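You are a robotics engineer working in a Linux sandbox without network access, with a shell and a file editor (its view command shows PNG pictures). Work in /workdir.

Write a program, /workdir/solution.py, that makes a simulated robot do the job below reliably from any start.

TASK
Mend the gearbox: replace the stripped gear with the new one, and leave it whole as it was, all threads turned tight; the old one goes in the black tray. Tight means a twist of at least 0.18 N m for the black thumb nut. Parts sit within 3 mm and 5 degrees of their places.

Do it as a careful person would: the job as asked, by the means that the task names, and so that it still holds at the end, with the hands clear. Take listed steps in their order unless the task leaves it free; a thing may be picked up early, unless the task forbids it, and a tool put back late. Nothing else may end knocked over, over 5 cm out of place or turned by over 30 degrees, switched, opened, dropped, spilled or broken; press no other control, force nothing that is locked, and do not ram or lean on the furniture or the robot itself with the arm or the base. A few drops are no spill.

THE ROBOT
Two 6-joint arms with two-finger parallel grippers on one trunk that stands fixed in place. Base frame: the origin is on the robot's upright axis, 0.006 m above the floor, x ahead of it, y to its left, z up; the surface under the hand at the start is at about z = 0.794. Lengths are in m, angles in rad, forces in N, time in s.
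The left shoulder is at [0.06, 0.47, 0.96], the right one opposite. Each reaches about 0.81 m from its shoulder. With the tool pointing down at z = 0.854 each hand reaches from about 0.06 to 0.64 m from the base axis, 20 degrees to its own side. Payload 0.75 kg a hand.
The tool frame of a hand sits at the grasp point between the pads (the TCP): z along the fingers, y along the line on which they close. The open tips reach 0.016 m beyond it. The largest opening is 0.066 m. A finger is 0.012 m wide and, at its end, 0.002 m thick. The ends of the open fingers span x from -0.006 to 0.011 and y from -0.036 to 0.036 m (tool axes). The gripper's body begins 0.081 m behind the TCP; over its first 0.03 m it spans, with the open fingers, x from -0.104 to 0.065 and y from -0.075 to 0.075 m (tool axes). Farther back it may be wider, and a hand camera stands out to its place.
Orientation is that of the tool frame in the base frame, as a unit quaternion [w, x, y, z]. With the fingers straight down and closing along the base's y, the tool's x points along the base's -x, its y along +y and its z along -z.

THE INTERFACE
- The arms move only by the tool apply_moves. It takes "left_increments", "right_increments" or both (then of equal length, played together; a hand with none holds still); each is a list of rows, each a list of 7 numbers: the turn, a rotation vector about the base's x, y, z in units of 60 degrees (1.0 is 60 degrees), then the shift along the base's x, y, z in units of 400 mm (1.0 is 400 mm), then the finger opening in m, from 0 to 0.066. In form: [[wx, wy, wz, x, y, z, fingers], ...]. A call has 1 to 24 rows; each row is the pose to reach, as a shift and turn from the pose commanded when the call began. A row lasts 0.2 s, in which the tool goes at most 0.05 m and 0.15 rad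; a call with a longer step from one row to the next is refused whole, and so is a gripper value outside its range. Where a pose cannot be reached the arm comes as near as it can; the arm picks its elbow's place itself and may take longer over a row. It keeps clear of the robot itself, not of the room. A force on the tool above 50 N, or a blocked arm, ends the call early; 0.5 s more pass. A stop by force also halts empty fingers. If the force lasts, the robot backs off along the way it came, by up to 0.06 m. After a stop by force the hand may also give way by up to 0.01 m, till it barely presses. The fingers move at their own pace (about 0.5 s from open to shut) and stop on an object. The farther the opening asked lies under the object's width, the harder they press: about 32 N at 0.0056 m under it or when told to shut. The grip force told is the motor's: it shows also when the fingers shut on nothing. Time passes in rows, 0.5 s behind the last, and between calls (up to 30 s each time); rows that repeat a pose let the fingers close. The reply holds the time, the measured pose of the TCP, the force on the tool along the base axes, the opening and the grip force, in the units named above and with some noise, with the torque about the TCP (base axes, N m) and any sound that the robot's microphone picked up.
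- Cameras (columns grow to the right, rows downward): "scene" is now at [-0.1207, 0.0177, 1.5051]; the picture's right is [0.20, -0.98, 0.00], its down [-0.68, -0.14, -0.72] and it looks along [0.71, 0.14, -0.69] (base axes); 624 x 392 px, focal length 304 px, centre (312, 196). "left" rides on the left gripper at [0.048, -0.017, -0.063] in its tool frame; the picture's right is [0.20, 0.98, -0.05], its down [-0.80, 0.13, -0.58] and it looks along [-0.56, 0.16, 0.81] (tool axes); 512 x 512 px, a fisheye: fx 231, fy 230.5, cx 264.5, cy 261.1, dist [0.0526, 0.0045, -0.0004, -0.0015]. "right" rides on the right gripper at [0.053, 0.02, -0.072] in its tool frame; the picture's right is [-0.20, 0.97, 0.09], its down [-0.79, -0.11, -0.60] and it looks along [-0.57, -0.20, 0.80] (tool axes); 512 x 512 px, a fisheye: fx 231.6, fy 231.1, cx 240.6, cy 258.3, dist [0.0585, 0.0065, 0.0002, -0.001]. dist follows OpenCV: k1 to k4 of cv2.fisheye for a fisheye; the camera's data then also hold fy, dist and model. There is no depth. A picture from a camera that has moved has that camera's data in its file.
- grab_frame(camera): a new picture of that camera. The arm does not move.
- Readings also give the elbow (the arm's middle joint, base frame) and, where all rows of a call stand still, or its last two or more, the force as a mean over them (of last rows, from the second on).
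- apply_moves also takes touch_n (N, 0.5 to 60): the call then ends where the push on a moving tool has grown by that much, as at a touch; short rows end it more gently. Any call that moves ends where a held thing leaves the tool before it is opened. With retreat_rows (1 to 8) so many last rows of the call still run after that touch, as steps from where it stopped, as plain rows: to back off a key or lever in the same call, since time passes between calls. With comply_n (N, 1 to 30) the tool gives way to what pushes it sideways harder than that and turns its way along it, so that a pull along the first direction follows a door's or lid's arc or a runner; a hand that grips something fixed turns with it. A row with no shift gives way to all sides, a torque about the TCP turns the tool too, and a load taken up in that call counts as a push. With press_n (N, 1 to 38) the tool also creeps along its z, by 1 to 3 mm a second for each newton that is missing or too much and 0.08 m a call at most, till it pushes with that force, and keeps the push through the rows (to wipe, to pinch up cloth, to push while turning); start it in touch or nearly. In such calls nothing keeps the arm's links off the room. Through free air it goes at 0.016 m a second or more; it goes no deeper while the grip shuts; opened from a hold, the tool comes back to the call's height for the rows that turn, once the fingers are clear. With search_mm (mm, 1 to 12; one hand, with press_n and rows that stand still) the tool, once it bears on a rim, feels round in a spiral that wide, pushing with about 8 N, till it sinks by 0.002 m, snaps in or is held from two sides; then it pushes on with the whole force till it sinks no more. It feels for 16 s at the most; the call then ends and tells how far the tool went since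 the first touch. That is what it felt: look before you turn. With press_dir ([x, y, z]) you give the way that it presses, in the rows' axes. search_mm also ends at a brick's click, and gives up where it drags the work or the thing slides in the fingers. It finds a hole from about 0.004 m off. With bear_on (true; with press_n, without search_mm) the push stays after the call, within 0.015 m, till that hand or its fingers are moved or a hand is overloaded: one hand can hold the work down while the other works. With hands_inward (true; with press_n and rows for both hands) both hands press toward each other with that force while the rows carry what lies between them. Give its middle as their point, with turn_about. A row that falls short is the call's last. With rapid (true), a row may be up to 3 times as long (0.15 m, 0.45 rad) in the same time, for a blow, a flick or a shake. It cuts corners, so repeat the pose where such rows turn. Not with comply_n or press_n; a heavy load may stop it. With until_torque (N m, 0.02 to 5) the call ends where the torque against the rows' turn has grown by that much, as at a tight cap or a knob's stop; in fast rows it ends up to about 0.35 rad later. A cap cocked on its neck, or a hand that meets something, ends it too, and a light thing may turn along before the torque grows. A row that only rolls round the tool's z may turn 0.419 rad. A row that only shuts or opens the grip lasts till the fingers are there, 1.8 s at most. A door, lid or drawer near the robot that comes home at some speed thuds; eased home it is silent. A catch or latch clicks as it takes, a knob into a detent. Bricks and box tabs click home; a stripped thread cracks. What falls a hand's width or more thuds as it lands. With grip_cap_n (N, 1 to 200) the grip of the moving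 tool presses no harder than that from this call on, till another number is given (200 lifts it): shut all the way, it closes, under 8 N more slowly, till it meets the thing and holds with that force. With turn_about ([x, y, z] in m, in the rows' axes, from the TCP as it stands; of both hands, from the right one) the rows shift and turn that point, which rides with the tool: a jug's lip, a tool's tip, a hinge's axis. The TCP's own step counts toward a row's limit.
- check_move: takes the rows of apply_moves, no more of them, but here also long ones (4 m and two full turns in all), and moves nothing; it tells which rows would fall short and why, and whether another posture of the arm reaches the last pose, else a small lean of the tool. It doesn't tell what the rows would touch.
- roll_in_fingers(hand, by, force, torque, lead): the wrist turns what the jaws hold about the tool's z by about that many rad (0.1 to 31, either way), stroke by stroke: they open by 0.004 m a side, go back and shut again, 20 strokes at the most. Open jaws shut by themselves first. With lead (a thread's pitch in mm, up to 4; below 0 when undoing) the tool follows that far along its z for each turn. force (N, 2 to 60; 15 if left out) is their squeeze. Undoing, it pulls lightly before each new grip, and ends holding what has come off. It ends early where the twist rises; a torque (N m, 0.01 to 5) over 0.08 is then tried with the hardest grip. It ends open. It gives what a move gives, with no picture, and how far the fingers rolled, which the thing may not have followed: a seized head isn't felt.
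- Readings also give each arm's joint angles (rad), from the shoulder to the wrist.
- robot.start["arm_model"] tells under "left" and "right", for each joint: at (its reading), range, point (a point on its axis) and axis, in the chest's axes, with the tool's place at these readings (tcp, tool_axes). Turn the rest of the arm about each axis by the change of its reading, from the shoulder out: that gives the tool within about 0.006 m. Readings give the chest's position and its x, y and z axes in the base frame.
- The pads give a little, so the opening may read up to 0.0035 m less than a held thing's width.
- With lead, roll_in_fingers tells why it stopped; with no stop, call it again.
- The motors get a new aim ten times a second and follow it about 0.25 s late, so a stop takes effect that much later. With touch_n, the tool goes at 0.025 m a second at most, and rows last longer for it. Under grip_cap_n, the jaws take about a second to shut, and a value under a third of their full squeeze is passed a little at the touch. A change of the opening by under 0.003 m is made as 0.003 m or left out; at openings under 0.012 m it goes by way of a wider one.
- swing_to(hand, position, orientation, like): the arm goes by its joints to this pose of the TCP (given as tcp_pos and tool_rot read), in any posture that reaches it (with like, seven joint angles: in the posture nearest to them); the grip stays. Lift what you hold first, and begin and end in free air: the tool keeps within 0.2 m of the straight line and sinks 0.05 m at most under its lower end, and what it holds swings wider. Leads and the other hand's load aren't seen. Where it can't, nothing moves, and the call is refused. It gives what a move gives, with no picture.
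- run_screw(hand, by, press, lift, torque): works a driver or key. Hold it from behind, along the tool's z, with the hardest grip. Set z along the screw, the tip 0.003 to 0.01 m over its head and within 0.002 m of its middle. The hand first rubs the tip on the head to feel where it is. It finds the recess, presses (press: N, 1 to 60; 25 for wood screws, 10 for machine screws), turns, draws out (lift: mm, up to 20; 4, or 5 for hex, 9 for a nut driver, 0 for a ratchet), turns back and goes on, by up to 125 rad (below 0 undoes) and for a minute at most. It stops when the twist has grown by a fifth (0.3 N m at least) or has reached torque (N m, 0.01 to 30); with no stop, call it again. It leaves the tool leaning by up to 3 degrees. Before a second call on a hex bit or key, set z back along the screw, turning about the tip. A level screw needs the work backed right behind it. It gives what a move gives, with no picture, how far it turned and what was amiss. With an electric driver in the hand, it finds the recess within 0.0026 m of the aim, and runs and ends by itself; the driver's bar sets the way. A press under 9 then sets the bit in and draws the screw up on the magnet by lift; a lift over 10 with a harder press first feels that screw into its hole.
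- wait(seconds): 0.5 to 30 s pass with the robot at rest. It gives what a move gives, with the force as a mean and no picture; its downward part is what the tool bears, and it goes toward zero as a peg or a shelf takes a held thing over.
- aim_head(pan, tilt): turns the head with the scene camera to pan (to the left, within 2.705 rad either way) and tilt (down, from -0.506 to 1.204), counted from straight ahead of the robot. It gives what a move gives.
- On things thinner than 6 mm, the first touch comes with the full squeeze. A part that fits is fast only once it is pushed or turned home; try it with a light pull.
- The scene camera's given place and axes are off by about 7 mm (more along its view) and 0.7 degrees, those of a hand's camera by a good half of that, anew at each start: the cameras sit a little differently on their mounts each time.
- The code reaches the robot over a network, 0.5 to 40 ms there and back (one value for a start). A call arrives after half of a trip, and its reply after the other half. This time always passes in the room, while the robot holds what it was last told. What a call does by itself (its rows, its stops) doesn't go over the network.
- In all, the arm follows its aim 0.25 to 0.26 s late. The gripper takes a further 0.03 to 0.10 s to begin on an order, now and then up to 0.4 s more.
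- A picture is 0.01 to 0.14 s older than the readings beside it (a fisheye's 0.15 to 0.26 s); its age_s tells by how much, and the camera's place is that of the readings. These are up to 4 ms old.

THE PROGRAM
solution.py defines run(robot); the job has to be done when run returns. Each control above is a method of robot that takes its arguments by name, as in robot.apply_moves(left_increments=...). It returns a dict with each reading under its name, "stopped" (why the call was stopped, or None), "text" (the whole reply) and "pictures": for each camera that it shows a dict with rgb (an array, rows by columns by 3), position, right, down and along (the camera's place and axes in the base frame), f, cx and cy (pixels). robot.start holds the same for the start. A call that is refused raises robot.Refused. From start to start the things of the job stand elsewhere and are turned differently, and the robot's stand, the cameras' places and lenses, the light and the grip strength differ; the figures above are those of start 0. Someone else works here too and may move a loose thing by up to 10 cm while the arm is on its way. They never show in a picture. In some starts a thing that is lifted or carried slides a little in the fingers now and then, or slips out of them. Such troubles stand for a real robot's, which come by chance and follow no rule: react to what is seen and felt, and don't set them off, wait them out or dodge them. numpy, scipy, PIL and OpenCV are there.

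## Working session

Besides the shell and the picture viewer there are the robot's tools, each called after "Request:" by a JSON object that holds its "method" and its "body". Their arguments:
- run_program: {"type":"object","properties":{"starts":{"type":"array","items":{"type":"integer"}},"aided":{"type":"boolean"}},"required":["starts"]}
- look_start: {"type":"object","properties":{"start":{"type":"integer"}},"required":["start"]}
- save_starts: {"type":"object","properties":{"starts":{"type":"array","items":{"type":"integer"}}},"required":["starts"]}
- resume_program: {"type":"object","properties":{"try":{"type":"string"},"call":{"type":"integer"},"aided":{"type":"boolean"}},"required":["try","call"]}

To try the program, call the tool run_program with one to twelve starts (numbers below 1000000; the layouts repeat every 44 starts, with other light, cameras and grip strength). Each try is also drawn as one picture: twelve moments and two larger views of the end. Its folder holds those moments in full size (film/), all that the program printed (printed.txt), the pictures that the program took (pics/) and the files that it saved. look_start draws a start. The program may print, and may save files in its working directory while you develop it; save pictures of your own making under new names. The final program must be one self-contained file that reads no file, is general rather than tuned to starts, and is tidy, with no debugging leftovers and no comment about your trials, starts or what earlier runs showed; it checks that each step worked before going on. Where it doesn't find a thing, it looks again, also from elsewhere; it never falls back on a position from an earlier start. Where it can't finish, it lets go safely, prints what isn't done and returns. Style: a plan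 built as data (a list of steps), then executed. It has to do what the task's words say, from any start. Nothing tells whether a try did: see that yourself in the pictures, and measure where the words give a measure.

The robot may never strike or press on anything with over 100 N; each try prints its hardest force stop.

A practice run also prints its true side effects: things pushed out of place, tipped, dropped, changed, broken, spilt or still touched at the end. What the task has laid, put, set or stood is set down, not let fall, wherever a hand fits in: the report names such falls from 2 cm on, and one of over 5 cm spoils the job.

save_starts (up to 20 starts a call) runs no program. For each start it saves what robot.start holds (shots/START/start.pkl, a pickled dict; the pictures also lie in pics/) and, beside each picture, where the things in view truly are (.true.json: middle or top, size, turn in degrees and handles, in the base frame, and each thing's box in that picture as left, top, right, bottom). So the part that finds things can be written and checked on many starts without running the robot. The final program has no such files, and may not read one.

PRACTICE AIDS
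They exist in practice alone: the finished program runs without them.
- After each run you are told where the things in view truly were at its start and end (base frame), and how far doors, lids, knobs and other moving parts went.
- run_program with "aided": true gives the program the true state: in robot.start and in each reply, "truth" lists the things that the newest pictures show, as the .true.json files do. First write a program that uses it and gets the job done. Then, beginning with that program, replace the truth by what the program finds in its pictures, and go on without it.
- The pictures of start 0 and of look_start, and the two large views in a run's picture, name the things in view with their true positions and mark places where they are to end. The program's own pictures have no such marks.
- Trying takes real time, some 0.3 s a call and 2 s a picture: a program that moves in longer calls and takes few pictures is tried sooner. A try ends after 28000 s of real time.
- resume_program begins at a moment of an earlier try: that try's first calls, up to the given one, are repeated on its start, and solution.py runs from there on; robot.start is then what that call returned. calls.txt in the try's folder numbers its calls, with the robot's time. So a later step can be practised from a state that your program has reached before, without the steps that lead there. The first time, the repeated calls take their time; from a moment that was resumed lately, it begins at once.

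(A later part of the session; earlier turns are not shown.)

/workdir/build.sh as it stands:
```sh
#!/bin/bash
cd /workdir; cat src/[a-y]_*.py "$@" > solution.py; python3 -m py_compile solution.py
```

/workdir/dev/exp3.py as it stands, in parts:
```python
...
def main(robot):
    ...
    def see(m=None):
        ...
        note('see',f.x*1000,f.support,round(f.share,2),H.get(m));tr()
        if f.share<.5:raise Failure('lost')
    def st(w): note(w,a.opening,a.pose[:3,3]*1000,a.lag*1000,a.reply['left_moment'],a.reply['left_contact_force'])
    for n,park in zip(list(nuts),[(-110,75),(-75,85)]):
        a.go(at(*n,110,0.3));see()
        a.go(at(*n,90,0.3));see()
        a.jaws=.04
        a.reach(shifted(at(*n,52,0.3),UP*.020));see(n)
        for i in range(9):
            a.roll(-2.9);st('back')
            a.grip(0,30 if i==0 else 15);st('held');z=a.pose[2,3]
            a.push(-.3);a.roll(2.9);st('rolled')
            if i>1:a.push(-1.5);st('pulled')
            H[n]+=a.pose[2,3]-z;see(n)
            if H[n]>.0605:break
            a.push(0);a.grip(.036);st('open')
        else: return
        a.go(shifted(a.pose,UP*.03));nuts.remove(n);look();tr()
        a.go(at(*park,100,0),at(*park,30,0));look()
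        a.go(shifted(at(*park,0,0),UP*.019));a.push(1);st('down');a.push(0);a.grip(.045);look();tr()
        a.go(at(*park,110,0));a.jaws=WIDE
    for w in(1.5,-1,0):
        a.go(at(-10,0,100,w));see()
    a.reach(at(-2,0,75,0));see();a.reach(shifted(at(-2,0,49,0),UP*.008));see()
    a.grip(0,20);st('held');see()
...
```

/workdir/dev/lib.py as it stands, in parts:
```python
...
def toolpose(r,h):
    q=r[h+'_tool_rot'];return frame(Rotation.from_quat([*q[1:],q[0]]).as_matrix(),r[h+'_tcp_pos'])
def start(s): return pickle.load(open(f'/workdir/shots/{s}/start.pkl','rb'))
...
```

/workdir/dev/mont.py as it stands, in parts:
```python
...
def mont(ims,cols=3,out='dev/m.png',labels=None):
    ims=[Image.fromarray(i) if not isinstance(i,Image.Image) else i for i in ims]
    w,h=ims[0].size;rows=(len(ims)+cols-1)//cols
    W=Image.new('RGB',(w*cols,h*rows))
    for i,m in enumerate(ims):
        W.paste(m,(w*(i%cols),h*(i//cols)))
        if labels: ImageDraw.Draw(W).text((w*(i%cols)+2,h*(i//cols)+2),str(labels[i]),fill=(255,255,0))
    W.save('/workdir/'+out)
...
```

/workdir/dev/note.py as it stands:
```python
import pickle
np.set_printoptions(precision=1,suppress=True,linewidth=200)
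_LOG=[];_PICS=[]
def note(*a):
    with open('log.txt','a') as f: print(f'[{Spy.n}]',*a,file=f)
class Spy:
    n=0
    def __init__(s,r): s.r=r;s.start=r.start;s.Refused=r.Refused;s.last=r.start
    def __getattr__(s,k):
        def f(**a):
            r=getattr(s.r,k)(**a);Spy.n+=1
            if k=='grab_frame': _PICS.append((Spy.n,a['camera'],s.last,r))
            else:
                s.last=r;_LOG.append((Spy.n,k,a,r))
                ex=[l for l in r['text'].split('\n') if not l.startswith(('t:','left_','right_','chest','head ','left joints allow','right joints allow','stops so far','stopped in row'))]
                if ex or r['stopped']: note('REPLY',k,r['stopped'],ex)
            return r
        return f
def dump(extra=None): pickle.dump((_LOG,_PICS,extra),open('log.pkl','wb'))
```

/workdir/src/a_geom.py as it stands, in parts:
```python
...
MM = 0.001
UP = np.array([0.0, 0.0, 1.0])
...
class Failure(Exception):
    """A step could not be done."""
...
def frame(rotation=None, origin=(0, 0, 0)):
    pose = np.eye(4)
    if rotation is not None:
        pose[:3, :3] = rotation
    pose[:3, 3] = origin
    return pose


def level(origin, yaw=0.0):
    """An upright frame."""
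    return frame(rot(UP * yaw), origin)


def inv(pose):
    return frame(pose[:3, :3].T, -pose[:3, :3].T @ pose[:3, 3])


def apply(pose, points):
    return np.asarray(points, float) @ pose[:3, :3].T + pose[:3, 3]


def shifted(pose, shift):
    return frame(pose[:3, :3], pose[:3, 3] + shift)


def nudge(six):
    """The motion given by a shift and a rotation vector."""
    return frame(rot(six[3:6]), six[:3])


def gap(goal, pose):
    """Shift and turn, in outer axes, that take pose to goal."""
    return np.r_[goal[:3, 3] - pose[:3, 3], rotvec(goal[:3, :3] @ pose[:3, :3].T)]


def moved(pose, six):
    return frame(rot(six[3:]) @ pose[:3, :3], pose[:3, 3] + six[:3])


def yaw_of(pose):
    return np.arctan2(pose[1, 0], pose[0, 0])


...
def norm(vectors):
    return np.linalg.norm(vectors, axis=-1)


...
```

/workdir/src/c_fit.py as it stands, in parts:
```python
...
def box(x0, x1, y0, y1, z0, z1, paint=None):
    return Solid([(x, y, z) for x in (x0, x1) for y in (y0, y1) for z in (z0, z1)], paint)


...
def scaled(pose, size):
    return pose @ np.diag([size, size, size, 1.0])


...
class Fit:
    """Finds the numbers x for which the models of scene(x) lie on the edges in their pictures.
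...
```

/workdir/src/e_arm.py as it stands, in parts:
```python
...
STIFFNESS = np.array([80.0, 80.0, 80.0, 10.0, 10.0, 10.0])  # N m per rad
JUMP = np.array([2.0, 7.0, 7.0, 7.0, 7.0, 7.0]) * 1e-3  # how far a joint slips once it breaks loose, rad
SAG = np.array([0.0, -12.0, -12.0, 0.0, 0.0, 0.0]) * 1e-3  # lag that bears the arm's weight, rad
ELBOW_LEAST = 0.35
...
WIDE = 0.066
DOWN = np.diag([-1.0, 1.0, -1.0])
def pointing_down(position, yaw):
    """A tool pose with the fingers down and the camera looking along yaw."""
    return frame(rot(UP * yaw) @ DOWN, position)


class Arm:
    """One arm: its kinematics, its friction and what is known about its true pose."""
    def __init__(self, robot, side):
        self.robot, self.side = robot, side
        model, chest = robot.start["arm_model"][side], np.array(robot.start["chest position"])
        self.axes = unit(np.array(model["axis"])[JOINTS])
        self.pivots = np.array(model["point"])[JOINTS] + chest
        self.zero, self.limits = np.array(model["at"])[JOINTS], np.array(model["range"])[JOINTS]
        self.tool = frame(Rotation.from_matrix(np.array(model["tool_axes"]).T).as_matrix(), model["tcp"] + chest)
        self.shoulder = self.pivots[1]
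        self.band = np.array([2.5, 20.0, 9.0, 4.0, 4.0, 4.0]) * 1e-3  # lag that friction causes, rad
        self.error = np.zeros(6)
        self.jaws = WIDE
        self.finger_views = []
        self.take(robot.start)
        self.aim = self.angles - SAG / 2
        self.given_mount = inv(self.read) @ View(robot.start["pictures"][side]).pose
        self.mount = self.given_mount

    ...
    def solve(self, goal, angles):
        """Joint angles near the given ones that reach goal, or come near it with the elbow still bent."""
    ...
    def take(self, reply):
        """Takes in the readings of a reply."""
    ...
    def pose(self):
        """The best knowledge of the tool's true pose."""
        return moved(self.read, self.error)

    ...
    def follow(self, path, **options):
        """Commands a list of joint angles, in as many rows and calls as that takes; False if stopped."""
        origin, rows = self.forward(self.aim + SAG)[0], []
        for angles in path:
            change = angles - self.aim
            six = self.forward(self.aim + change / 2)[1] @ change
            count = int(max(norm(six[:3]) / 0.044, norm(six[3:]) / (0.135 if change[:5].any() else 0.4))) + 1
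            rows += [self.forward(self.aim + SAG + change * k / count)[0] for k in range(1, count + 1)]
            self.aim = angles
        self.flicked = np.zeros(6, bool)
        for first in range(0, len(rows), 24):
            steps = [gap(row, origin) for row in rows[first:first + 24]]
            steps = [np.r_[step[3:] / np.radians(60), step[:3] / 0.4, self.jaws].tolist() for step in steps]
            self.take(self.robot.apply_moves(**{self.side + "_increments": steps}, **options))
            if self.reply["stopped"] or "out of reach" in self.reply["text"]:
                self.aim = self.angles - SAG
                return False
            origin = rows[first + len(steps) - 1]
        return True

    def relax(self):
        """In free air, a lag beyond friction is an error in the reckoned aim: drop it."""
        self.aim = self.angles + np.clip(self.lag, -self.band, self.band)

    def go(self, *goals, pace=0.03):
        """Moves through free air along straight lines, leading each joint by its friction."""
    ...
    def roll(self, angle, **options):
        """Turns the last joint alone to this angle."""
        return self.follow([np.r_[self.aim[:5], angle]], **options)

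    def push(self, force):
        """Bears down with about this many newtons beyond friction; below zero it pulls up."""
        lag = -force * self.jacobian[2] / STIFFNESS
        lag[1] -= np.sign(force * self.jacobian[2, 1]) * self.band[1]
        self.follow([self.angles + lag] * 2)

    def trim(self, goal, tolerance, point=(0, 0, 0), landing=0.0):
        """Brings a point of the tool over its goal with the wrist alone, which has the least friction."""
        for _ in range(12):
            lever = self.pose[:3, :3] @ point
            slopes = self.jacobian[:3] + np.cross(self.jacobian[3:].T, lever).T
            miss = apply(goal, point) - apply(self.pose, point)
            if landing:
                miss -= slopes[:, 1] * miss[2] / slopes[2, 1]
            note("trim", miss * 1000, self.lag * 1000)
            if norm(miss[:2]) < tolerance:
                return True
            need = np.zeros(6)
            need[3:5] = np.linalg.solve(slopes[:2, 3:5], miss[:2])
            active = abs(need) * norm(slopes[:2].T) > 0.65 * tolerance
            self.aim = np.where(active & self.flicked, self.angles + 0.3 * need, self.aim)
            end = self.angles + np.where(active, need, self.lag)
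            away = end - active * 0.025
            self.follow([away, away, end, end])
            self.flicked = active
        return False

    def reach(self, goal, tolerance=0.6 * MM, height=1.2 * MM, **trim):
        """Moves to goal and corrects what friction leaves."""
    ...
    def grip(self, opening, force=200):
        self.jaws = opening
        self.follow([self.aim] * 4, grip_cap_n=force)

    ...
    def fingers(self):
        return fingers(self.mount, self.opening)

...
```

```bash
cd /workdir && python3 - <<'E'
s=open('src/e_arm.py').read()
a=s.index('    def push(');b=s.index('    def trim(')
s=s[:a]+'''    def push(self, force):
        """Bears down with about this many newtons beyond friction; below zero it pulls up."""
        aim = self.aim.copy()
        aim[1] = self.angles[1] + np.sign(force) * self.band[1] - force * self.jacobian[2, 1] / STIFFNESS[1]
        self.follow([aim] * 2)

    def upright(self, position):
        """The pose at position with the fingers straight down and the wrist turned as it is."""
        return pointing_down(position, yaw_of(self.pose) + np.pi)

'''+s[b:]
s=s.replace("SAG = np.array([0.0, -12.0, -12.0, 0.0, 0.0, 0.0])","SAG = np.array([0.0, -10.0, -2.0, 0.0, -12.0, 0.0])")
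s=s.replace("self.aim = self.angles - SAG / 2","self.aim = self.solve(self.upright(self.read[:3, 3]), self.angles) - SAG")
open('src/e_arm.py','w').write(s)
s=open('dev/exp3.py').read()
a=s.index("        for i in range(9):");b=s.index("        else: return")
s=s[:a]+'''        for i in range(11):
            a.roll(-2.9)
            if i==0:see(n)
            for _ in range(3):
                goal=a.upright(apply(Gs,[n[0]*MM,n[1]*MM,H[n]])+UP*.0175);a.go(goal)
                if norm(gap(goal,a.pose)[:3])<.0015:break
            st('back')
            a.grip(0,25 if i==0 else 10);st('held')
            a.push(-.1);a.roll(2.9);st('rolled')
            H[n]+=.001;see(n)
            if H[n]>.0625:break
            a.jaws=.036;a.push(0)
'''+s[b:]
open('dev/exp3.py','w').write(s)
E
./build.sh dev/note.py dev/exp3.py
```

```text
(no output)
```

Request:
{"method": "run_program", "body": {"starts": [21], "aided": true}}

```text
start 21: the program ran to its end; ended at 161 s after 106 calls; force stops 0; side effects: the hand isn't clear of pusher nut0; picture: runs/011_start21/film.png
truly, at the start (base frame, m): gearbox middle [0.374, 0.091, 0.82], turned -106.0 degrees; blue gear middle [0.39, 0.125, 0.813], turned -106.0 degrees; new gear middle [0.457, -0.097, 0.803], turned 78.0 degrees; green gear middle [0.375, 0.072, 0.827], turned -106.0 degrees; orange pusher rod middle [0.351, 0.041, 0.83], turned -106.0 degrees; red gearbox cover middle [0.374, 0.091, 0.839], turned -106.0 degrees; black thumb nut middle [0.373, 0.156, 0.85], turned -175.0 degrees; black thumb nut middle [0.376, 0.03, 0.849], turned 24.0 degrees; stripped gear middle [0.382, 0.098, 0.82], turned -106.0 degrees; black tray top [0.41, 0.282, 0.795], turned -18.0 degrees; white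 spares tray middle [0.459, -0.081, 0.796], turned -81.0 degrees; black tray middle [0.41, 0.282, 0.803], turned -18.0 degrees; dart magazine middle [0.701, -0.03, 0.805], turned -93.0 degrees
truly, at the end (base frame, m): gearbox middle [0.372, 0.093, 0.82], turned -104.0 degrees; blue gear middle [0.386, 0.127, 0.813], turned -104.0 degrees; new gear middle [0.457, -0.097, 0.803], turned 78.0 degrees; green gear middle [0.374, 0.074, 0.827], turned -104.0 degrees; orange pusher rod middle [0.351, 0.042, 0.83], turned -104.0 degrees; red gearbox cover middle [0.372, 0.092, 0.839], turned -103.0 degrees; black thumb nut middle [0.368, 0.158, 0.848], turned 149.0 degrees; black thumb nut middle [0.376, 0.032, 0.849], turned 26.0 degrees; stripped gear middle [0.38, 0.101, 0.82], turned -104.0 degrees; black tray top [0.41, 0.282, 0.795], turned -18.0 degrees; black tray middle [0.41, 0.282, 0.803], turned -18.0 degrees; white spares tray middle [0.459, -0.081, 0.796], turned -81.0 degrees; dart magazine middle [0.701, -0.03, 0.805], turned -93.0 degrees; balance charger middle [0.733, 0.268, 0.808], turned -91.0 degrees; black banana plug middle [0.748, 0.229, 0.807], turned -1.0 degrees; red banana plug middle [0.762, 0.229, 0.807], turned -1.0 degrees
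```

```bash
cd /workdir && sed -e "s/('red gearb[^)]*), //" -e "s/, ('black thu[^)]*)]$//" runs/011_start21/log.txt | grep -E "see|gearbox|rolled" | sed -n 7,45p| cut -c1-130; grep " go " runs/011_start21/log.txt | head -12
```

```text
[14] see [ 0.7 -1.1  1.5 31.   5.2 -9.8 -0.6  1.2  0.1] 286 0.91 0.054229454863417056
[14] [('gearbox', [0.374, 0.091, 0.82], -106.0, 0), ('black thu', [0.373, 0.156, 0.85], -175.0, 0)
[19] rolled 0.023 [372.6 157.2 864. ] [  3.8 -16.2   4.3  -7.1  -3.4  13. ] [0.23, -0.04, 0.01] [2.3, -0.1, -1.3]
[21] see [  1.8  -1.7   1.3  36.2  -9.3 -27.3  -0.7   0.2  -0.4] 247 0.89 0.05487196269352732
[21] [('gearbox', [0.373, 0.092, 0.82], -105.0, 1), ('black thu', [0.372, 0.156, 0.851], 156.0, 1)
[29] rolled 0.0235 [370.6 159.4 860.5] [ -0.1 -19.    1.9  -4.9  -6.5  10. ] [0.04, -0.04, 0.0] [-1.4, -0.8, 1.0]
[31] see [  3.6  -2.3   1.6  39.1  -0.3 -39.2  -0.6  -0.   -0.1] 247 0.88 0.05575024631905631
[31] [('gearbox', [0.372, 0.093, 0.82], -104.0, 0), ('black thu', [0.369, 0.157, 0.852], 131.0, 0)
[38] rolled 0.0235 [375.4 154.6 867.7] [  3.  -16.5   0.    2.   -9.2  15. ] [0.09, 0.05, -0.02] [1.7, 1.5, -4.9]
[40] see [  2.7  -2.    0.4  28.9 -12.9 -36.4  -0.6  -0.1  -0.1] 244 0.88 0.05664062483960991
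[40] [('gearbox', [0.373, 0.092, 0.821], -104.0, 1), ('black thu', [0.37, 0.157, 0.854], 99.0, 1)
[46] rolled 0.0232 [374.2 156.1 866.2] [  0.1 -17.5  -5.3   1.1  -2.5   3. ] [-0.03, -0.18, 0.0] [-1.0, -0.3, -7.6]
[48] see [  2.8  -2.5   1.1  35.2  -8.5 -35.5  -0.4   0.   -0.4] 247 0.89 0.057257899529063246
[48] [('gearbox', [0.373, 0.092, 0.82], -104.0, 1), ('black thu', [0.371, 0.157, 0.854], -23.0, 1)
[54] rolled 0.0235 [370.9 158.3 862.5] [ -0.2 -19.6   0.5  -3.   -4.   11. ] [0.2, 0.04, -0.03] [0.7, -3.0, -0.2]
[56] see [  4.7  -3.2   1.8  39.   -0.5 -46.1  -0.3  -0.1   0.1] 251 0.89 0.05830934579401583
[56] [('gearbox', [0.372, 0.093, 0.82], -104.0, 0), ('black thu', [0.368, 0.158, 0.854], -50.0, 0)
[63] rolled 0.0235 [374.3 151.7 870.2] [ -0.8 -19.7   4.   -6.9  -3.    6. ] [0.05, 0.08, 0.0] [3.5, -3.5, -1.6]
[65] see [  4.6  -3.3   1.5  40.    3.8 -45.7   3.2   0.9   1.4] 243 0.86 0.06073970881886958
[65] [('gearbox', [0.372, 0.093, 0.82], -104.0, 0), ('black thu', [0.369, 0.154, 0.857], -80.0, 4)
[71] rolled 0.0237 [372.3 157.8 867.5] [  0.  -18.8   5.3  -3.8  -2.3  17. ] [0.06, 0.0, -0.04] [3.9, -3.2, 0.1]
[73] see [  4.6  -3.5   1.9  37.6  -0.  -44.9  -0.4  -0.8  -8.6] 260 0.95 0.05316641752115054
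[73] [('gearbox', [0.372, 0.093, 0.82], -104.0, 0), ('black thu', [0.368, 0.158, 0.849], -104.0, 1)
[79] rolled 0.0232 [373.9 154.4 860.8] [  2.6 -20.    0.5  -3.3  -3.6  18. ] [0.13, 0.16, 0.02] [3.2, -1.6, -2.0]
[81] see [  5.5  -3.3   1.7  38.5  -0.5 -54.9  -0.1   0.5  -1. ] 247 0.89 0.053167028223993565
[81] [('gearbox', [0.372, 0.093, 0.82], -104.0, 0), ('black thu', [0.368, 0.157, 0.849], -133.0, 1)
[87] rolled 0.0232 [373.2 157.3 861.3] [ -0.7 -17.3   6.5  -1.   -1.6   6. ] [0.08, 0.12, 0.0] [5.0, -4.6, -1.7]
[89] see [  5.6  -3.1   1.8  37.9   0.3 -54.7  -0.1   0.3   0.1] 244 0.87 0.054297124101632434
[89] [('gearbox', [0.372, 0.093, 0.82], -104.0, 0), ('black thu', [0.368, 0.157, 0.85], -163.0, 1)
[95] rolled 0.0235 [375.5 154.5 862.9] [  4.  -20.1  -0.5  -1.5  -4.5  15. ] [0.16, 0.18, 0.01] [3.0, -0.4, -1.5]
[97] see [  5.   -3.1   1.7  39.1   0.4 -52.7  -0.7   0.1  -2.9] 242 0.88 0.052353538905128054
[97] [('gearbox', [0.372, 0.093, 0.82], -104.0, 0), ('black thu', [0.369, 0.157, 0.849], 166.0, 4)
[103] rolled 0.0232 [373.5 156.7 860.1] [  1.2 -18.9   3.3  -2.    2.5  17. ] [0.04, 0.0, -0.05] [5.7, -5.5, 0.6]
[105] see [  4.9  -3.1   1.8  37.8   0.  -52.6  -0.9   0.   -0.3] 251 0.89 0.05309605957119913
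[105] [('gearbox', [0.372, 0.093, 0.82], -104.0, 0), ('black thu', [0.368, 0.158, 0.849], 149.0, 0)
[1] go [ -0.7  -9.1  39.8  -0.9 -10.8  -0.4] 0.89
[2] go [ 0.2 20.   0.1 -6.9 -5.3 -0.4] -0.77
[5] go [ 0.2 19.7  4.4 -2.  -4.8  3.3] -0.79
[8] go [ 6.1 22.1  4.1 -7.4 -4.6 11.4] -0.79
[15] go [  2.4 -25.5  12.6  -4.  -13.    8. ] -2.88
[16] go [  0.7 -22.    9.6  -2.1  -9.2   1.9] -2.88
[24] go [-5.5 23.1 -7.5  6.2 11.1 -7.2] -2.9
[25] go [-2.4 21.5  3.   0.8  4.7 -8.3] -2.9
[26] go [-1.1 20.6  0.4 -1.9  4.2  1.3] -2.9
[34] go [  3.5 -21.8   6.   -1.9  -3.5   7.8] -2.89
[35] go [  3.3 -21.2  -6.9  -2.2  -0.1  -1. ] -2.88
[43] go [ -5.1  23.4 -10.1   0.9   6.4  -3.8] -2.89
```

```bash
cd /workdir && grep -E "back|held|rolled" runs/011_start21/log.txt | head -21| cut -c1-100; python3 - <<'E'
import pickle,numpy as np
L=pickle.load(open('runs/011_start21/log.pkl','rb'))[0]
for n,k,a,r in L:
    if 19<=n<=38: print(n,k,r['t'],r['left_tcp_pos'],r['left_opening'],len(a.get('left_increments',[])),np.round(np.array(a['left_increments'][-1][3:6])*400,1) if k=='apply_moves' else '')
E
```

```text
[16] back 0.04 [372.5 156.5 860.5] [  0.7 -20.    9.   -2.1  -4.    1.9] [0.03, 0.08, 0.0] [4.2, -3.
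[17] held 0.023 [374.2 156.8 861.7] [  2.6 -13.7   2.7   1.2   8.8  -0.1] [0.19, 0.03, -0.04] [3.3, 
[19] rolled 0.023 [372.6 157.2 864. ] [  3.8 -16.2   4.3  -7.1  -3.4  13. ] [0.23, -0.04, 0.01] [2.3
[26] back 0.0361 [371.7 158.4 859.9] [-1.1 20.   0.4 -1.9  4.   1.3] [0.02, 0.05, 0.03] [0.4, -0.7, 
[27] held 0.0235 [371.  158.7 859.2] [-1.  18.9 -0.5 -3.9  2.5 -0.7] [-0.12, 0.08, -0.04] [-1.7, 0.2
[29] rolled 0.0235 [370.6 159.4 860.5] [ -0.1 -19.    1.9  -4.9  -6.5  10. ] [0.04, -0.04, 0.0] [-1.
[35] back 0.0354 [373.8 154.8 862.8] [  2.5 -20.   -6.9  -2.2  -0.1  -1. ] [0.08, 0.01, -0.04] [0.5,
[36] held 0.0232 [375.4 156.3 864.3] [  5.1 -17.   -6.1   4.   -2.5  -3. ] [0.05, 0.16, 0.01] [3.7, 
[38] rolled 0.0235 [375.4 154.6 867.7] [  3.  -16.5   0.    2.   -9.2  15. ] [0.09, 0.05, -0.02] [1.
[43] back 0.0363 [373.3 155.3 864.8] [-2.5 20.  -9.   0.9  4.  -3.8] [-0.15, -0.08, 0.02] [-5.2, 4.2
[44] held 0.0232 [374.3 156.9 864.1] [ 1.7 18.  -8.2  0.9  1.5 -5.8] [0.15, 0.06, -0.06] [-3.1, 3.5,
[46] rolled 0.0232 [374.2 156.1 866.2] [  0.1 -17.5  -5.3   1.1  -2.5   3. ] [-0.03, -0.18, 0.0] [-1
[51] back 0.0363 [373.1 156.5 864.3] [-2.3 -4.   9.   4.  -4.  -1.3] [0.13, 0.09, -0.05] [3.1, -2.5,
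[52] held 0.0237 [371.8 157.8 861.5] [ 0.5 -4.1 -1.8 -3.1  5.5 -1.3] [-0.14, -0.12, -0.02] [0.3, -1.
[54] rolled 0.0235 [370.9 158.3 862.5] [ -0.2 -19.6   0.5  -3.   -4.   11. ] [0.2, 0.04, -0.03] [0.7
[60] back 0.0354 [373.5 155.6 865.7] [  2.4 -18.9  -8.9  -1.9   4.    4. ] [-0.04, -0.12, -0.06] [0.
[61] held 0.0235 [374.4 156.3 866.6] [  2.9 -17.4  -8.    3.3   2.4  -3. ] [0.1, 0.12, 0.01] [3.3, 0
[63] rolled 0.0235 [374.3 151.7 870.2] [ -0.8 -19.7   4.   -6.9  -3.    6. ] [0.05, 0.08, 0.0] [3.5,
[68] back 0.0363 [372.4 156.1 866.7] [ -2.4 -20.    6.1  -4.    4.    3.5] [-0.16, -0.08, 0.05] [4.0
[69] held 0.0237 [372.4 157.2 866.6] [ -1.9 -19.4   4.7  -0.8   2.2  -3.5] [-0.15, -0.12, 0.01] [3.6
[71] rolled 0.0237 [372.3 157.8 867.5] [  0.  -18.8   5.3  -3.8  -2.3  17. ] [0.06, 0.0, -0.04] [3.9
19 apply_moves 23.4 [0.3719, 0.1583, 0.8625] 0.023 15 [0.1 0.  0. ]
20 wait 24.4 [0.3719, 0.1583, 0.8625] 0.023 0 
22 apply_moves 25.4 [0.3723, 0.1566, 0.8623] 0.0361 2 [-1.   1.  -7.2]
23 apply_moves 28.9 [0.3722, 0.1559, 0.8625] 0.0361 15 [-0.1 -0.   0. ]
24 apply_moves 29.6 [0.3725, 0.1554, 0.8624] 0.0361 1 [ 1.3 -0.9 -7.3]
25 apply_moves 30.4 [0.3721, 0.1564, 0.862] 0.0361 1 [-2.9  4.1 -3.9]
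26 apply_moves 31.1 [0.3699, 0.1601, 0.8586] 0.0361 1 [-1.7  3.1 -3. ]
27 apply_moves 33.4 [0.3692, 0.1604, 0.8579] 0.0235 4 [0. 0. 0.]
28 apply_moves 34.4 [0.3691, 0.1604, 0.8579] 0.0235 2 [ 2.7 -2.7 17.4]
29 apply_moves 38.1 [0.3688, 0.1611, 0.8592] 0.0235 15 [ 0.1  0.  -0. ]
30 wait 39.1 [0.3688, 0.1611, 0.8592] 0.0235 0 
32 apply_moves 40.1 [0.3702, 0.1604, 0.8592] 0.0354 2 [-1.2  1.2 -8.2]
33 apply_moves 43.6 [0.3699, 0.1607, 0.8593] 0.0354 15 [-0.1 -0.   0. ]
34 apply_moves 44.4 [0.3695, 0.1596, 0.8595] 0.0354 1 [-0.8 -3.   8.8]
35 apply_moves 45.1 [0.3702, 0.1571, 0.8612] 0.0354 1 [ 3.1 -5.3  5.8]
36 apply_moves 47.4 [0.3718, 0.1586, 0.8627] 0.0232 4 [0. 0. 0.]
37 apply_moves 48.4 [0.3718, 0.1586, 0.8627] 0.0232 2 [ 0.2 -0.2  1.6]
38 apply_moves 51.9 [0.3718, 0.1569, 0.8661] 0.0235 15 [ 0.1  0.  -0. ]
```

```bash
cd /workdir && python3 - <<'E'
s=open('dev/exp3.py').read()
s=s.replace("            H[n]+=.001;see(n)\n            if H[n]>.0625:break\n","            H[n]+=.001;see(n)\n            if .057<H[n]<.060:a.push(-1);st('pulled');see(n)\n            if H[n]>.060:break\n")
open('dev/exp3.py','w').write(s)
E
./build.sh dev/note.py dev/exp3.py
```

```text
(no output)
```

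Request:
{"method": "run_program", "body": {"starts": [21], "aided": true}}

```text
start 21: the program crashed; ended at 264 s after 196 calls; force stops 0; side effects: none; picture: runs/012_start21/film.png
truly, at the start (base frame, m): gearbox middle [0.374, 0.091, 0.82], turned -106.0 degrees; blue gear middle [0.39, 0.125, 0.813], turned -106.0 degrees; new gear middle [0.457, -0.097, 0.803], turned 78.0 degrees; green gear middle [0.375, 0.072, 0.827], turned -106.0 degrees; orange pusher rod middle [0.351, 0.041, 0.83], turned -106.0 degrees; red gearbox cover middle [0.374, 0.091, 0.839], turned -106.0 degrees; black thumb nut middle [0.373, 0.156, 0.85], turned -175.0 degrees; black thumb nut middle [0.376, 0.03, 0.849], turned 24.0 degrees; stripped gear middle [0.382, 0.098, 0.82], turned -106.0 degrees; black tray top [0.41, 0.282, 0.795], turned -18.0 degrees; white spares tray middle [0.459, -0.081, 0.796], turned -81.0 degrees; black tray middle [0.41, 0.282, 0.803], turned -18.0 degrees; dart magazine middle [0.701, -0.03, 0.805], turned -93.0 degrees
truly, at the end (base frame, m): gearbox middle [0.382, 0.082, 0.82], turned -98.0 degrees; blue gear middle [0.393, 0.118, 0.813], turned -97.0 degrees; new gear middle [0.457, -0.097, 0.803], turned 78.0 degrees; green gear middle [0.386, 0.064, 0.827], turned -98.0 degrees; orange pusher rod middle [0.366, 0.03, 0.83], turned -97.0 degrees; red gearbox cover middle [0.383, 0.083, 0.839], turned -98.0 degrees; black thumb nut middle [0.469, 0.173, 0.798], turned 53.0 degrees; black thumb nut middle [0.491, 0.129, 0.798], turned -100.0 degrees; stripped gear middle [0.389, 0.091, 0.82], turned -98.0 degrees; black tray top [0.41, 0.282, 0.795], turned -18.0 degrees; white spares tray middle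 [0.459, -0.081, 0.796], turned -81.0 degrees; black tray middle [0.41, 0.282, 0.803], turned -18.0 degrees; dart magazine middle [0.701, -0.03, 0.805], turned -93.0 degrees; charge lead connector middle [0.763, 0.142, 0.798], turned -37.0 degrees; black banana plug middle [0.748, 0.229, 0.807], turned -1.0 degrees; balance charger middle [0.733, 0.268, 0.808], turned -91.0 degrees
truly, parts that move: upper feed lip turns from 0 (shut) to 10 (open) degrees: -0 at the start, -0 to -0 on the way, -0 at the end; magazine follower slides from 0 (shut) to 68 (open) mm: -0 at the start, -0 to -0 on the way, -0 at the end
Traceback (most recent call last):
  File "solution.py", line 539, in run
    try: main(robot)
         ~~~~^^^^^^^
  File "solution.py", line 590, in main
    a.go(at(-10,0,100,w));see()
                          ~~~^^
  File "solution.py", line 564, in see
    if f.share<.5:raise Failure('lost')
                  ^^^^^^^^^^^^^^^^^^^^^
<run_path>.Failure: lost
```

```bash
cd /workdir && grep -E "see" runs/012_start21/log.txt | cut -c1-100 | tail -22; tail -12 runs/012_start21/log.txt | cut -c1-150;  grep -E "gearbox" runs/012_start21/log.txt | cut -c1-55 | tail -18; ls runs/012_start21/pics | grep png | tail -7; python3 -c "
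import sys;sys.path.insert(0,'dev')
from mont import *
f=sorted(glob.glob('runs/012_start21/pics/*left.png'))
mont([Image.open(n) for n in f[-6:]],3)
"
```

```text
[34] see [  1.   -0.8  -0.4  29.  -21.3 -27.8  -0.7   0.2  -0. ] 247 0.88 0.05575136521775048
[42] see [  2.   -1.2  -0.1  31.7 -26.2 -30.8  -0.5   0.7  -0.4] 248 0.89 0.05630152621457436
[52] see [  2.3  -1.6   1.   36.9 -12.1 -30.1  -0.4   0.1  -0. ] 249 0.9 0.05729078005104713
[55] see [  2.3  -1.6   1.   36.8 -11.6 -29.7  -0.4   0.1   0. ] 248 0.9 0.0572990799428912
[65] see [  3.4  -1.5   1.6  38.2  -0.8 -35.5  -0.4  -0.3  -0. ] 248 0.88 0.05827801976549977
[68] see [  3.4  -1.4   1.6  38.4  -0.5 -34.   -0.4  -0.3  -0. ] 246 0.88 0.05824314992773629
[76] see [  3.2  -1.6   1.7  38.6   0.5 -35.1   1.6   1.2   1.6] 252 0.91 0.060802239301762644
[93] see [ -4.5  -3.4   2.6 -25.2 -84.6 -22.2   0.    0.    0. ] 159 0.89 None
[96] see [ -1.6  -4.2   1.7  -7.3 -39.2 -19.7   0.    0.    0. ] 183 0.93 None
[101] see [ -1.9  -4.1   2.4 -12.9 -52.9 -22.6  -0.3  -1.2   1.2] 206 0.77 0.05365539106905494
[104] see [ -1.   -2.4  -1.8  35.5  36.8 -20.7  -0.4  -0.7  -3.9] 162 0.98 0.04972459452111123
[111] see [ -2.1   0.4  -3.4  45.3  81.5 -64.6  -0.5  -0.6   0.9] 115 0.83 0.05162468451477581
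[119] see [ -4.4   5.9   1.1  22.3   7.7 -43.2  -0.6   0.3  -0.4] 130 0.87 0.05218443097844917
[128] see [ -7.4   6.1   0.4  27.8   5.5 -60.7  -0.5   0.4   0.4] 120 0.83 0.053586909828521934
[138] see [ -9.7   5.2   0.2  26.7   7.2 -83.2  -0.4   0.6  -0.1] 119 0.82 0.054478029190179286
[146] see [ -15.3    5.3    0.3   23.1   10.3 -112.7    0.1   -0.4    0.1] 134 0.86 0.05556933130687
[155] see [ -16.7    5.5    1.    21.6   -0.4 -119.1   -0.    -0.1   -0.2] 135 0.87 0.05634074224900
[163] see [ -18.     5.5    0.4   27.7   10.1 -133.3    0.4    0.3    0.9] 131 0.85 0.05821359851567
[166] see [ -18.1    5.5    0.8   23.8    4.1 -130.5    0.5    0.2    0.4] 128 0.84 0.05858416993023
[176] see [ -18.1    5.6    0.9   23.     4.6 -130.6    1.3   -0.5    0.4] 138 0.88 0.05999498284392
[179] see [ -18.2    5.6    0.6   23.7    3.1 -130.3    1.5   -0.2    2.7] 136 0.89 0.06268698590892
[196] see [ -17.5    7.1    1.8    5.   -48.3 -126.4    0.     0.     0. ] 58 0.25 None
[179] see [ -18.2    5.6    0.6   23.7    3.1 -130.3    1.5   -0.2    2.7] 136 0.89 0.06268698590892204
[179] [('gearbox', [0.382, 0.082, 0.82], -98.0, 0), ('red gearb', [0.383, 0.083, 0.839], -98.0, 0), ('black thu', [0.469, 0.173, 0.798], 53.0, 0), ('b
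[180] go [  1.9 -29.2  17.9  -8.6 -11.6   4. ] 2.9
[182] [('gearbox', [0.382, 0.082, 0.82], -98.0, 0), ('red gearb', [0.383, 0.083, 0.839], -98.0, 0), ('black thu', [0.469, 0.173, 0.798], 53.0, 0), ('b
[184] go [ -7.9  13.8  51.8  22.7 -65.6 -14.8] -1.06
[187] go [ -5.3  19.9  12.7  11.1 -12.2 -14.2] -1.06
[188] down 0.0237 [472.9 138.5 808.6] [-0.9 27.4 -0.8 -1.1 10.1  0. ] [0.15, 0.18, -0.03] [3.3, -3.1, 14.0]
[192] [('gearbox', [0.382, 0.082, 0.82], -98.0, 0), ('red gearb', [0.383, 0.083, 0.839], -98.0, 0), ('black thu', [0.469, 0.173, 0.798], 53.0, 0), ('b
[193] go [ -2.  -37.8  -0.8  -0.6  14.5   2.3] -1.07
[194] go [ -2.4 -24.9  33.6  18.7 -36.5   0.2] 0.62
[196] see [ -17.5    7.1    1.8    5.   -48.3 -126.4    0.     0.     0. ] 58 0.25 None
[196] [('gearbox', [0.382, 0.082, 0.82], -98.0, 0), ('red gearb', [0.383, 0.083, 0.839], -98.0, 0), ('black thu', [0.469, 0.173, 0.798], 53.0, 0), ('b
[89] [('gearbox', [0.372, 0.091, 0.82], -104.0, 0), ('r
[93] [('gearbox', [0.372, 0.091, 0.82], -104.0, 0), ('r
[96] [('gearbox', [0.372, 0.091, 0.82], -104.0, 0), ('r
[101] [('gearbox', [0.372, 0.091, 0.82], -104.0, 0), ('
[104] [('gearbox', [0.372, 0.091, 0.82], -104.0, 0), ('
[111] [('gearbox', [0.374, 0.087, 0.822], -102.0, 5), (
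[119] [('gearbox', [0.375, 0.083, 0.82], -103.0, 0), ('
[128] [('gearbox', [0.376, 0.083, 0.82], -101.0, 0), ('
[138] [('gearbox', [0.378, 0.083, 0.82], -100.0, 1), ('
[146] [('gearbox', [0.381, 0.082, 0.82], -98.0, 1), ('r
[155] [('gearbox', [0.382, 0.082, 0.82], -98.0, 0), ('r
[163] [('gearbox', [0.382, 0.082, 0.82], -98.0, 0), ('r
[166] [('gearbox', [0.382, 0.082, 0.82], -98.0, 0), ('r
[176] [('gearbox', [0.382, 0.082, 0.82], -98.0, 0), ('r
[179] [('gearbox', [0.382, 0.082, 0.82], -98.0, 0), ('r
[182] [('gearbox', [0.382, 0.082, 0.82], -98.0, 0), ('r
[192] [('gearbox', [0.382, 0.082, 0.82], -98.0, 0), ('r
[196] [('gearbox', [0.382, 0.082, 0.82], -98.0, 0), ('r
195_left.png
207_left.png
210_left.png
213_left.png
218_left.png
224_left.png
228_left.png
```

View /workdir/dev/m.png

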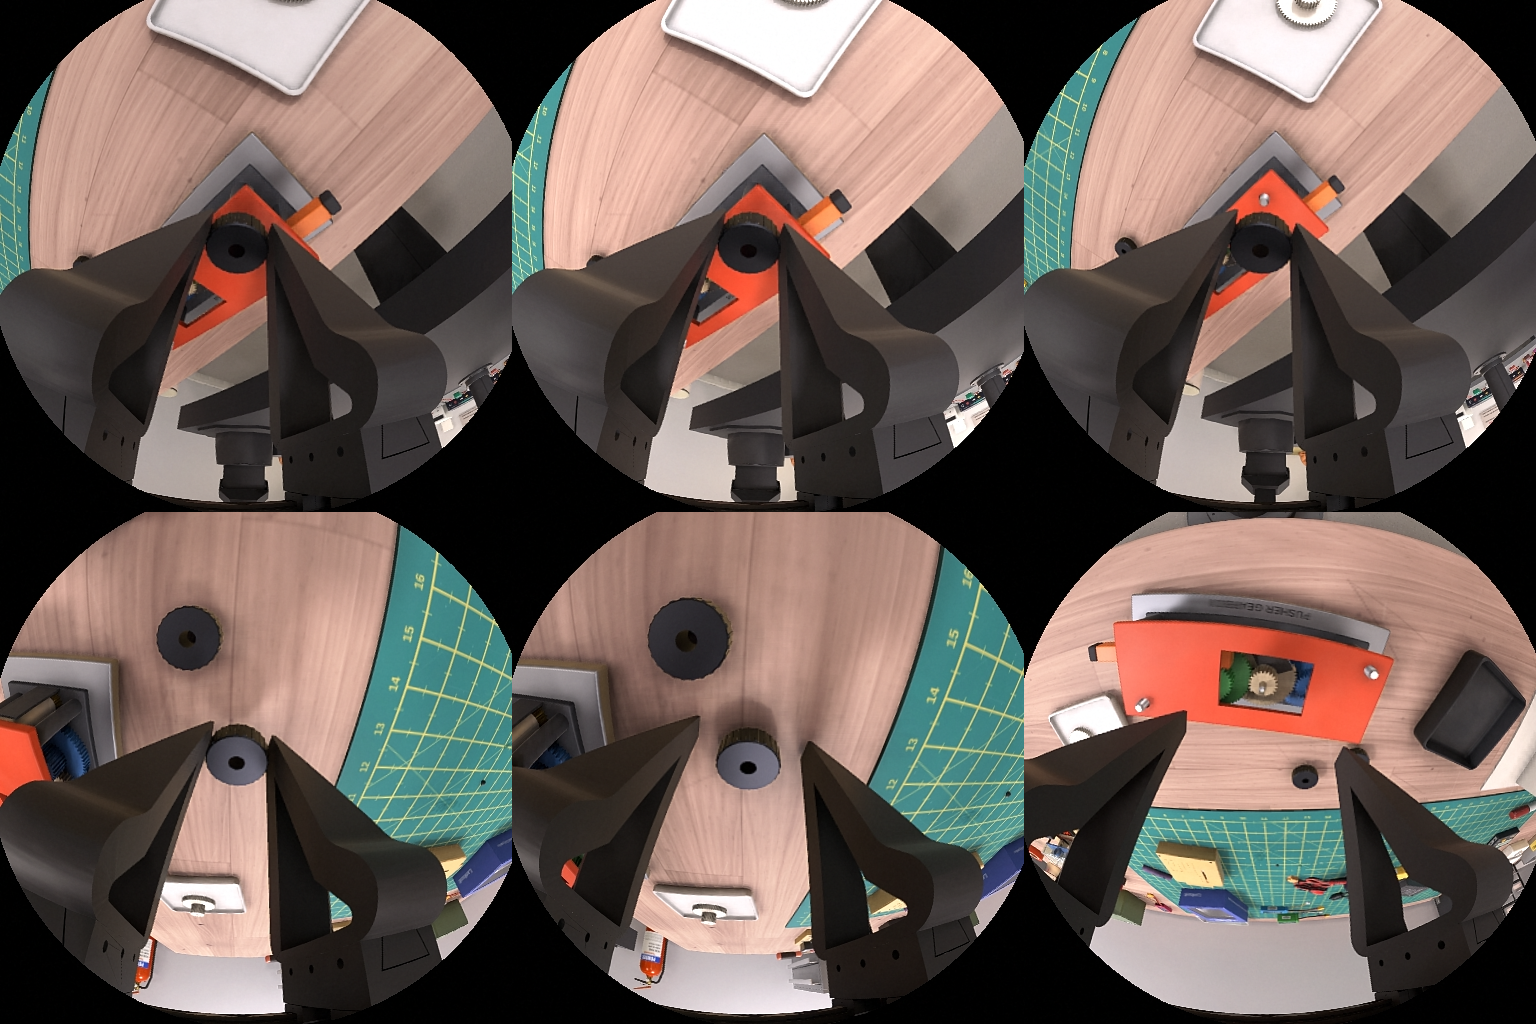

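```bash
cd /workdir && cat > dev/lagchk.py <<'E'
from lib import *
def note(*a):pass
class R:pass
def lags(run,h,s,sel):
    L=pickle.load(open(f'/workdir/runs/{run}/log.pkl','rb'))[0]
    r=R();r.start=start(s);a=Arm(r,h)
    c=frame(DOWN,r.start[h+'_tcp_pos']);out=[]
    for n,k,args,rep in L:
        if k=='apply_moves' and h+'_increments' in args:
            row=np.array(args[h+'_increments'][-1]);six=np.r_[row[3:6]*.4,row[:3]*np.pi/3];c=moved(c,six)
        a.take(rep)
        if rep['stopped']: c=toolpose(rep,h)
        if sel(n):print(n,k[:5],len(args.get(h+'_increments',[])),rep['t'],(a.solve(c,a.angles)-a.angles)*1000,gap(c,toolpose(rep,h))*1000,np.array(rep[h+'_tcp_pos'])*1000,f'{a.angles[5]:.2f}')
np.set_printoptions(formatter={'float':lambda x:f'{x:4.0f}'})
lags('012_start21','left',21,lambda n:n>176 or 76<n<101)
E
python3 dev/lagchk.py
```

```text
77 apply 1 103.2 [  -2  -34   -0    5  -19   -3] [   4   -4   16  -41  -35    1] [ 372  155  897] 2.90
78 wait 0 104.2 [  -2  -34   -0    7  -20   -3] [   4   -4   15  -42  -34    1] [ 372  156  897] 2.90
80 apply 24 109.6 [  -1    9  -13   -6   -6   -5] [   5   -2   -1   -1  -10   -7] [ 446  169  889] -0.18
81 apply 11 112.3 [   1    9    3   -4  -23    2] [   2   -1   -5   -2  -11   -0] [ 469  176  818] -1.21
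82 wait 0 113.4 [   1    8    1   -4  -21    2] [   2   -1   -4   -2  -11   -0] [ 468  176  817] -1.21
84 apply 1 114.1 [   0   10    5   -3  -28    4] [   2   -1   -6   -3  -12    3] [ 470  175  808] -1.22
85 apply 2 115.1 [   0   19    4   -3  -26    6] [   1   -0  -10    2   -5    3] [ 470  176  808] -1.23
86 apply 2 116.0 [   1   -8    4   -5  -26    6] [   4   -2    3  -13  -27    3] [ 470  175  808] -1.23
87 apply 4 117.9 [   2   -7    5   -4  -25    6] [   3   -2    2  -13  -24    3] [ 471  175  808] -1.23
88 wait 0 119.0 [   2   -7    5   -4  -25    6] [   3   -2    2  -13  -24    3] [ 471  175  808] -1.23
90 apply 4 120.3 [   5  -37   -8   -9  -11    7] [   5   -4   21  -26  -51    1] [ 473  174  893] -1.21
91 apply 6 122.1 [   6    5  -12   -4   -8    9] [   1   -5    1   -9  -11    3] [ 374   32  897] -0.58
92 wait 0 123.1 [   5    2   -7   -3   -9    5] [   0   -4    1   -8  -10    1] [ 375   31  897] -0.57
94 apply 1 123.8 [   1    5  -12    0   -6   -2] [   2   -3    1  -11   -8   -4] [ 381   33  877] -0.61
95 wait 0 124.9 [   1    1   -5   -2  -11   -2] [   2   -3    1   -9  -10   -4] [ 381   32  877] -0.61
97 apply 2 125.8 [   5  -39    1   -7  -14    9] [   3   -6   21  -38  -36    4] [ 377   35  857] -0.61
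98 apply 1 126.6 [   3  -42   -0   -7  -16   12] [   4   -6   23  -41  -42   10] [ 377   35  858] -0.61
99 apply 1 127.3 [   5  -42   -5   -5  -16    3] [   4   -8   24  -46  -41   -1] [ 377   34  860] -0.60
100 wait 0 128.3 [   5  -42   -5   -5  -16    3] [   4   -8   24  -46  -41   -1] [ 377   34  860] -0.60
177 apply 2 241.3 [  -1  -45   11    6  -22   -1] [   3   -4   22  -47  -29    2] [ 394   22  873] 2.89
178 wait 0 242.3 [  -1  -45   11    6  -22   -1] [   3   -4   22  -47  -29    2] [ 394   22  873] 2.89
180 apply 1 243.2 [  -4  -52    8    7  -22   -1] [   4   -3   27  -56  -36    4] [ 394   20  906] 2.90
181 wait 0 244.2 [  -4  -50    8    7  -21   -4] [   3   -3   26  -56  -32   -0] [ 394   20  907] 2.90
183 apply 24 249.6 [  -2   -2    2   -6  -12   -7] [   3    0    1   -3  -14   -4] [ 474  110  902] -0.26
184 apply 9 251.9 [   1    3    8   -6  -24    5] [   2   -1   -4   -3  -14    3] [ 492  134  828] -1.06
185 wait 0 252.9 [   1    1    6   -6  -21    5] [   2   -1   -2   -5  -15    3] [ 492  135  827] -1.06
187 apply 1 253.7 [  -2    9   12    1  -33   -4] [   2   -0   -8   -9   -9    1] [ 491  133  810] -1.06
188 apply 2 254.6 [  -0   16    2   -4  -19   -0] [   1    1   -9    3   -0   -1] [ 491  133  808] -1.06
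189 apply 2 255.5 [  -1  -11    2   -4  -19   -0] [   4   -2    6  -14  -22   -1] [ 491  133  808] -1.06
190 apply 4 257.5 [  -0  -11    3   -4  -20   -0] [   4   -2    5  -14  -25   -1] [ 491  133  808] -1.06
191 wait 0 258.5 [  -0  -11    3   -4  -20   -0] [   4   -2    5  -14  -25   -1] [ 491  133  808] -1.06
193 apply 3 259.7 [  -2  -50    5   -3  -15    1] [   5   -2   26  -34  -51    1] [ 494  131  890] -1.07
194 apply 12 262.6 [   5  -38    6   -2  -14   12] [   1   -4   18  -34  -32    7] [ 396   96  892] 0.62
195 wait 0 263.6 [   4  -36    3   -3  -14   10] [   1   -4   17  -34  -32    5] [ 396   96  893] 0.62
```

```bash
cd /workdir && python3 - <<'E'
s=open('src/e_arm.py').read()
s=s.replace("SAG = np.array([0.0, -10.0, -2.0, 0.0, -12.0, 0.0])","SAG = np.array([0.0, -18.0, 0.0, 0.0, -16.0, 0.0])")
s=s.replace("        self.aim = self.solve(self.upright(self.read[:3, 3]), self.angles) - SAG","        self.sag = SAG\n        self.aim = self.solve(pointing_down(self.read[:3, 3], 0), self.angles) - self.sag")
s=s.replace("self.aim + SAG","self.aim + self.sag").replace("self.aim = self.angles - SAG","self.aim = self.angles - self.sag")
s=s.replace('''        """In free air, a lag beyond friction is an error in the reckoned aim: drop it."""
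        self.aim = self.angles + np.clip(self.lag, -self.band, self.band)
''','''        """In free air, a lag beyond friction counts as sag."""
        excess = self.lag - np.clip(self.lag, -self.band, self.band)
        self.aim, self.sag = self.aim - excess, self.sag + excess
''')
open('src/e_arm.py','w').write(s)
E
cat > dev/exp4.py <<'E'
def cover(a=-34,b=14.5,c=-16,d=16,L=76,W=29,t=5):
    return [box(-L,a,-W,W,52-t,52,'red'),box(b,L,-W,W,52-t,52,'red'),box(a,b,-W,c,52-t,52,'red'),box(a,b,d,W,52-t,52,'red')]
C=cover()
def run(robot):
    robot=Spy(robot)
    try: main(robot)
    finally: dump((robot.start,EXTRA))
EXTRA={}
def main(robot):
    now=robot.start
    L,P,(st0,ex)=pickle.load(open('/workdir/runs/012_start21/log.pkl','rb'));robot.start=st0
    a=Arm(robot,'left');a.mount=ex['mount'];k=ex['k']
    c=frame(DOWN,st0['left_tcp_pos'])
    for n,kk,args,rep in L:
        if n<=195 and 'left_increments' in args:
            row=np.array(args['left_increments'][-1]);c=moved(c,np.r_[row[3:6]*.4,row[:3]*np.pi/3])
    a.take(now);a.aim=a.solve(c,a.angles)-a.sag
    G=level((.382,.082,.791),np.radians(-98))
    Gs=scaled(G,k);yaw=yaw_of(G);EXTRA.update(G=G,k=k,mount=a.mount,err={})
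    def at(x,y,z,w): return pointing_down(apply(Gs,np.array([x,y,z])*MM),yaw+w)
    def tr(): note([(t['name'][:9],t['centre'],t['yaw'],t['tilt']) for t in _PICS[-1][-1]['truth'] if t['name'] in('gearbox','red gearbox cover')])
    def look():
        v=a.look();EXTRA['err'][Spy.n]=(a.read,a.error.copy(),a.opening,a.angles);return v
    def see():
        v=look();R=a.read
        def scene(x):
            B=inv(moved(R,x[:6])@a.mount)@Gs
            return [(v,[(C,B)]+a.fingers(),1)]
        f=Fit(scene,[.01]*3+[.08]*3,(25,16,10,6,3,2),a.error);a.error=f.x
        note('see',f.x*1000,f.support,round(f.share,2));tr()
        if f.share<.5:raise Failure('lost')
    def st(w): note(w,a.opening,a.pose[:3,3]*1000,a.lag*1000,a.sag*1000)
    for w in(1.5,-1,0):
        a.go(at(-10,0,100,w));see()
    a.reach(at(-2,0,75,0));see();a.reach(shifted(at(-2,0,49,0),UP*.008));see()
    a.grip(0,20);st('held');see()
    a.go(shifted(a.pose,UP*.012),pace=.004);st('up');look();tr()
    a.go(shifted(a.pose,UP*.02),pace=.01);st('up');look();tr()
    a.go(at(0,0,115,0));look()
    a.go(at(35,100,115,0),at(60,100,115,0),at(60,100,30,0));look()
    a.go(at(60,100,16,0));a.push(1);st('down');a.grip(WIDE);look();a.go(at(60,100,110,0));look();tr()
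    for x,y,z,w,lean in[(0,0,90,0,0),(-20,0,80,0,0),(30,0,85,0,0),(70,0,85,0,0),(0,0,90,1.57,0),(40,0,85,1.57,0),(-40,0,85,1.57,0),(-30,-20,85,1.57,.5),(20,-20,85,1.57,.5),(0,0,90,3.14,0),(40,0,85,3.14,0),(-60,0,85,3.14,0),(0,0,90,1,0),(0,0,90,-1.57,0),(30,0,85,-1.57,0),(-40,0,85,-1.57,0),(0,30,85,-1.57,.4),(0,-90,85,-1.57,0),(0,-90,40,-1.57,0),(0,-90,85,1.57,0),(-150,0,85,0,0),(-120,-100,130,0,0),(90,-60,85,0,0)]:
        a.go(at(x,y,z,w)@nudge([0,0,0,0,-lean,0]));look()
    tr()
E
./build.sh dev/note.py dev/exp4.py
```

```text
(no output)
```

Request:
{"method": "resume_program", "body": {"try": "012_start21", "call": 195, "aided": true}}

```text
start 21: the program ran to its end; ended at 387 s after 124 calls; force stops 0; side effects: none; picture: runs/013_start21/film.png
truly, at the start (base frame, m): gearbox middle [0.374, 0.091, 0.82], turned -106.0 degrees; blue gear middle [0.39, 0.125, 0.813], turned -106.0 degrees; new gear middle [0.457, -0.097, 0.803], turned 78.0 degrees; green gear middle [0.375, 0.072, 0.827], turned -106.0 degrees; orange pusher rod middle [0.351, 0.041, 0.83], turned -106.0 degrees; red gearbox cover middle [0.374, 0.091, 0.839], turned -106.0 degrees; black thumb nut middle [0.373, 0.156, 0.85], turned -175.0 degrees; black thumb nut middle [0.376, 0.03, 0.849], turned 24.0 degrees; stripped gear middle [0.382, 0.098, 0.82], turned -106.0 degrees; black tray top [0.41, 0.282, 0.795], turned -18.0 degrees; white spares tray middle [0.459, -0.081, 0.796], turned -81.0 degrees; black tray middle [0.41, 0.282, 0.803], turned -18.0 degrees; dart magazine middle [0.701, -0.03, 0.805], turned -93.0 degrees
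truly, at the end (base frame, m): gearbox middle [0.382, 0.082, 0.82], turned -98.0 degrees; blue gear middle [0.393, 0.118, 0.813], turned -97.0 degrees; green gear middle [0.385, 0.064, 0.827], turned -98.0 degrees; orange pusher rod middle [0.366, 0.03, 0.83], turned -97.0 degrees; red gearbox cover middle [0.467, 0.007, 0.8], turned -98.0 degrees; black thumb nut middle [0.469, 0.173, 0.798], turned 53.0 degrees; black thumb nut middle [0.491, 0.129, 0.798], turned -100.0 degrees; stripped gear middle [0.389, 0.091, 0.82], turned -98.0 degrees; black tray top [0.41, 0.282, 0.795], turned -18.0 degrees; white spares tray middle [0.459, -0.081, 0.796], turned -81.0 degrees; black tray middle [0.41, 0.282, 0.803], turned -18.0 degrees; dart magazine middle [0.701, -0.03, 0.805], turned -93.0 degrees
truly, parts that move: upper feed lip turns from 0 (shut) to 10 (open) degrees: -0 at the start, -0 to -0 on the way, -0 at the end; magazine follower slides from 0 (shut) to 68 (open) mm: -0 at the start, -0 to -0 on the way, -0 at the end; charge current dial turns from 0 (shut) to 250 (open) degrees: 34.9 at the start, 34.9 to 34.9 on the way, 34.9 at the end
```

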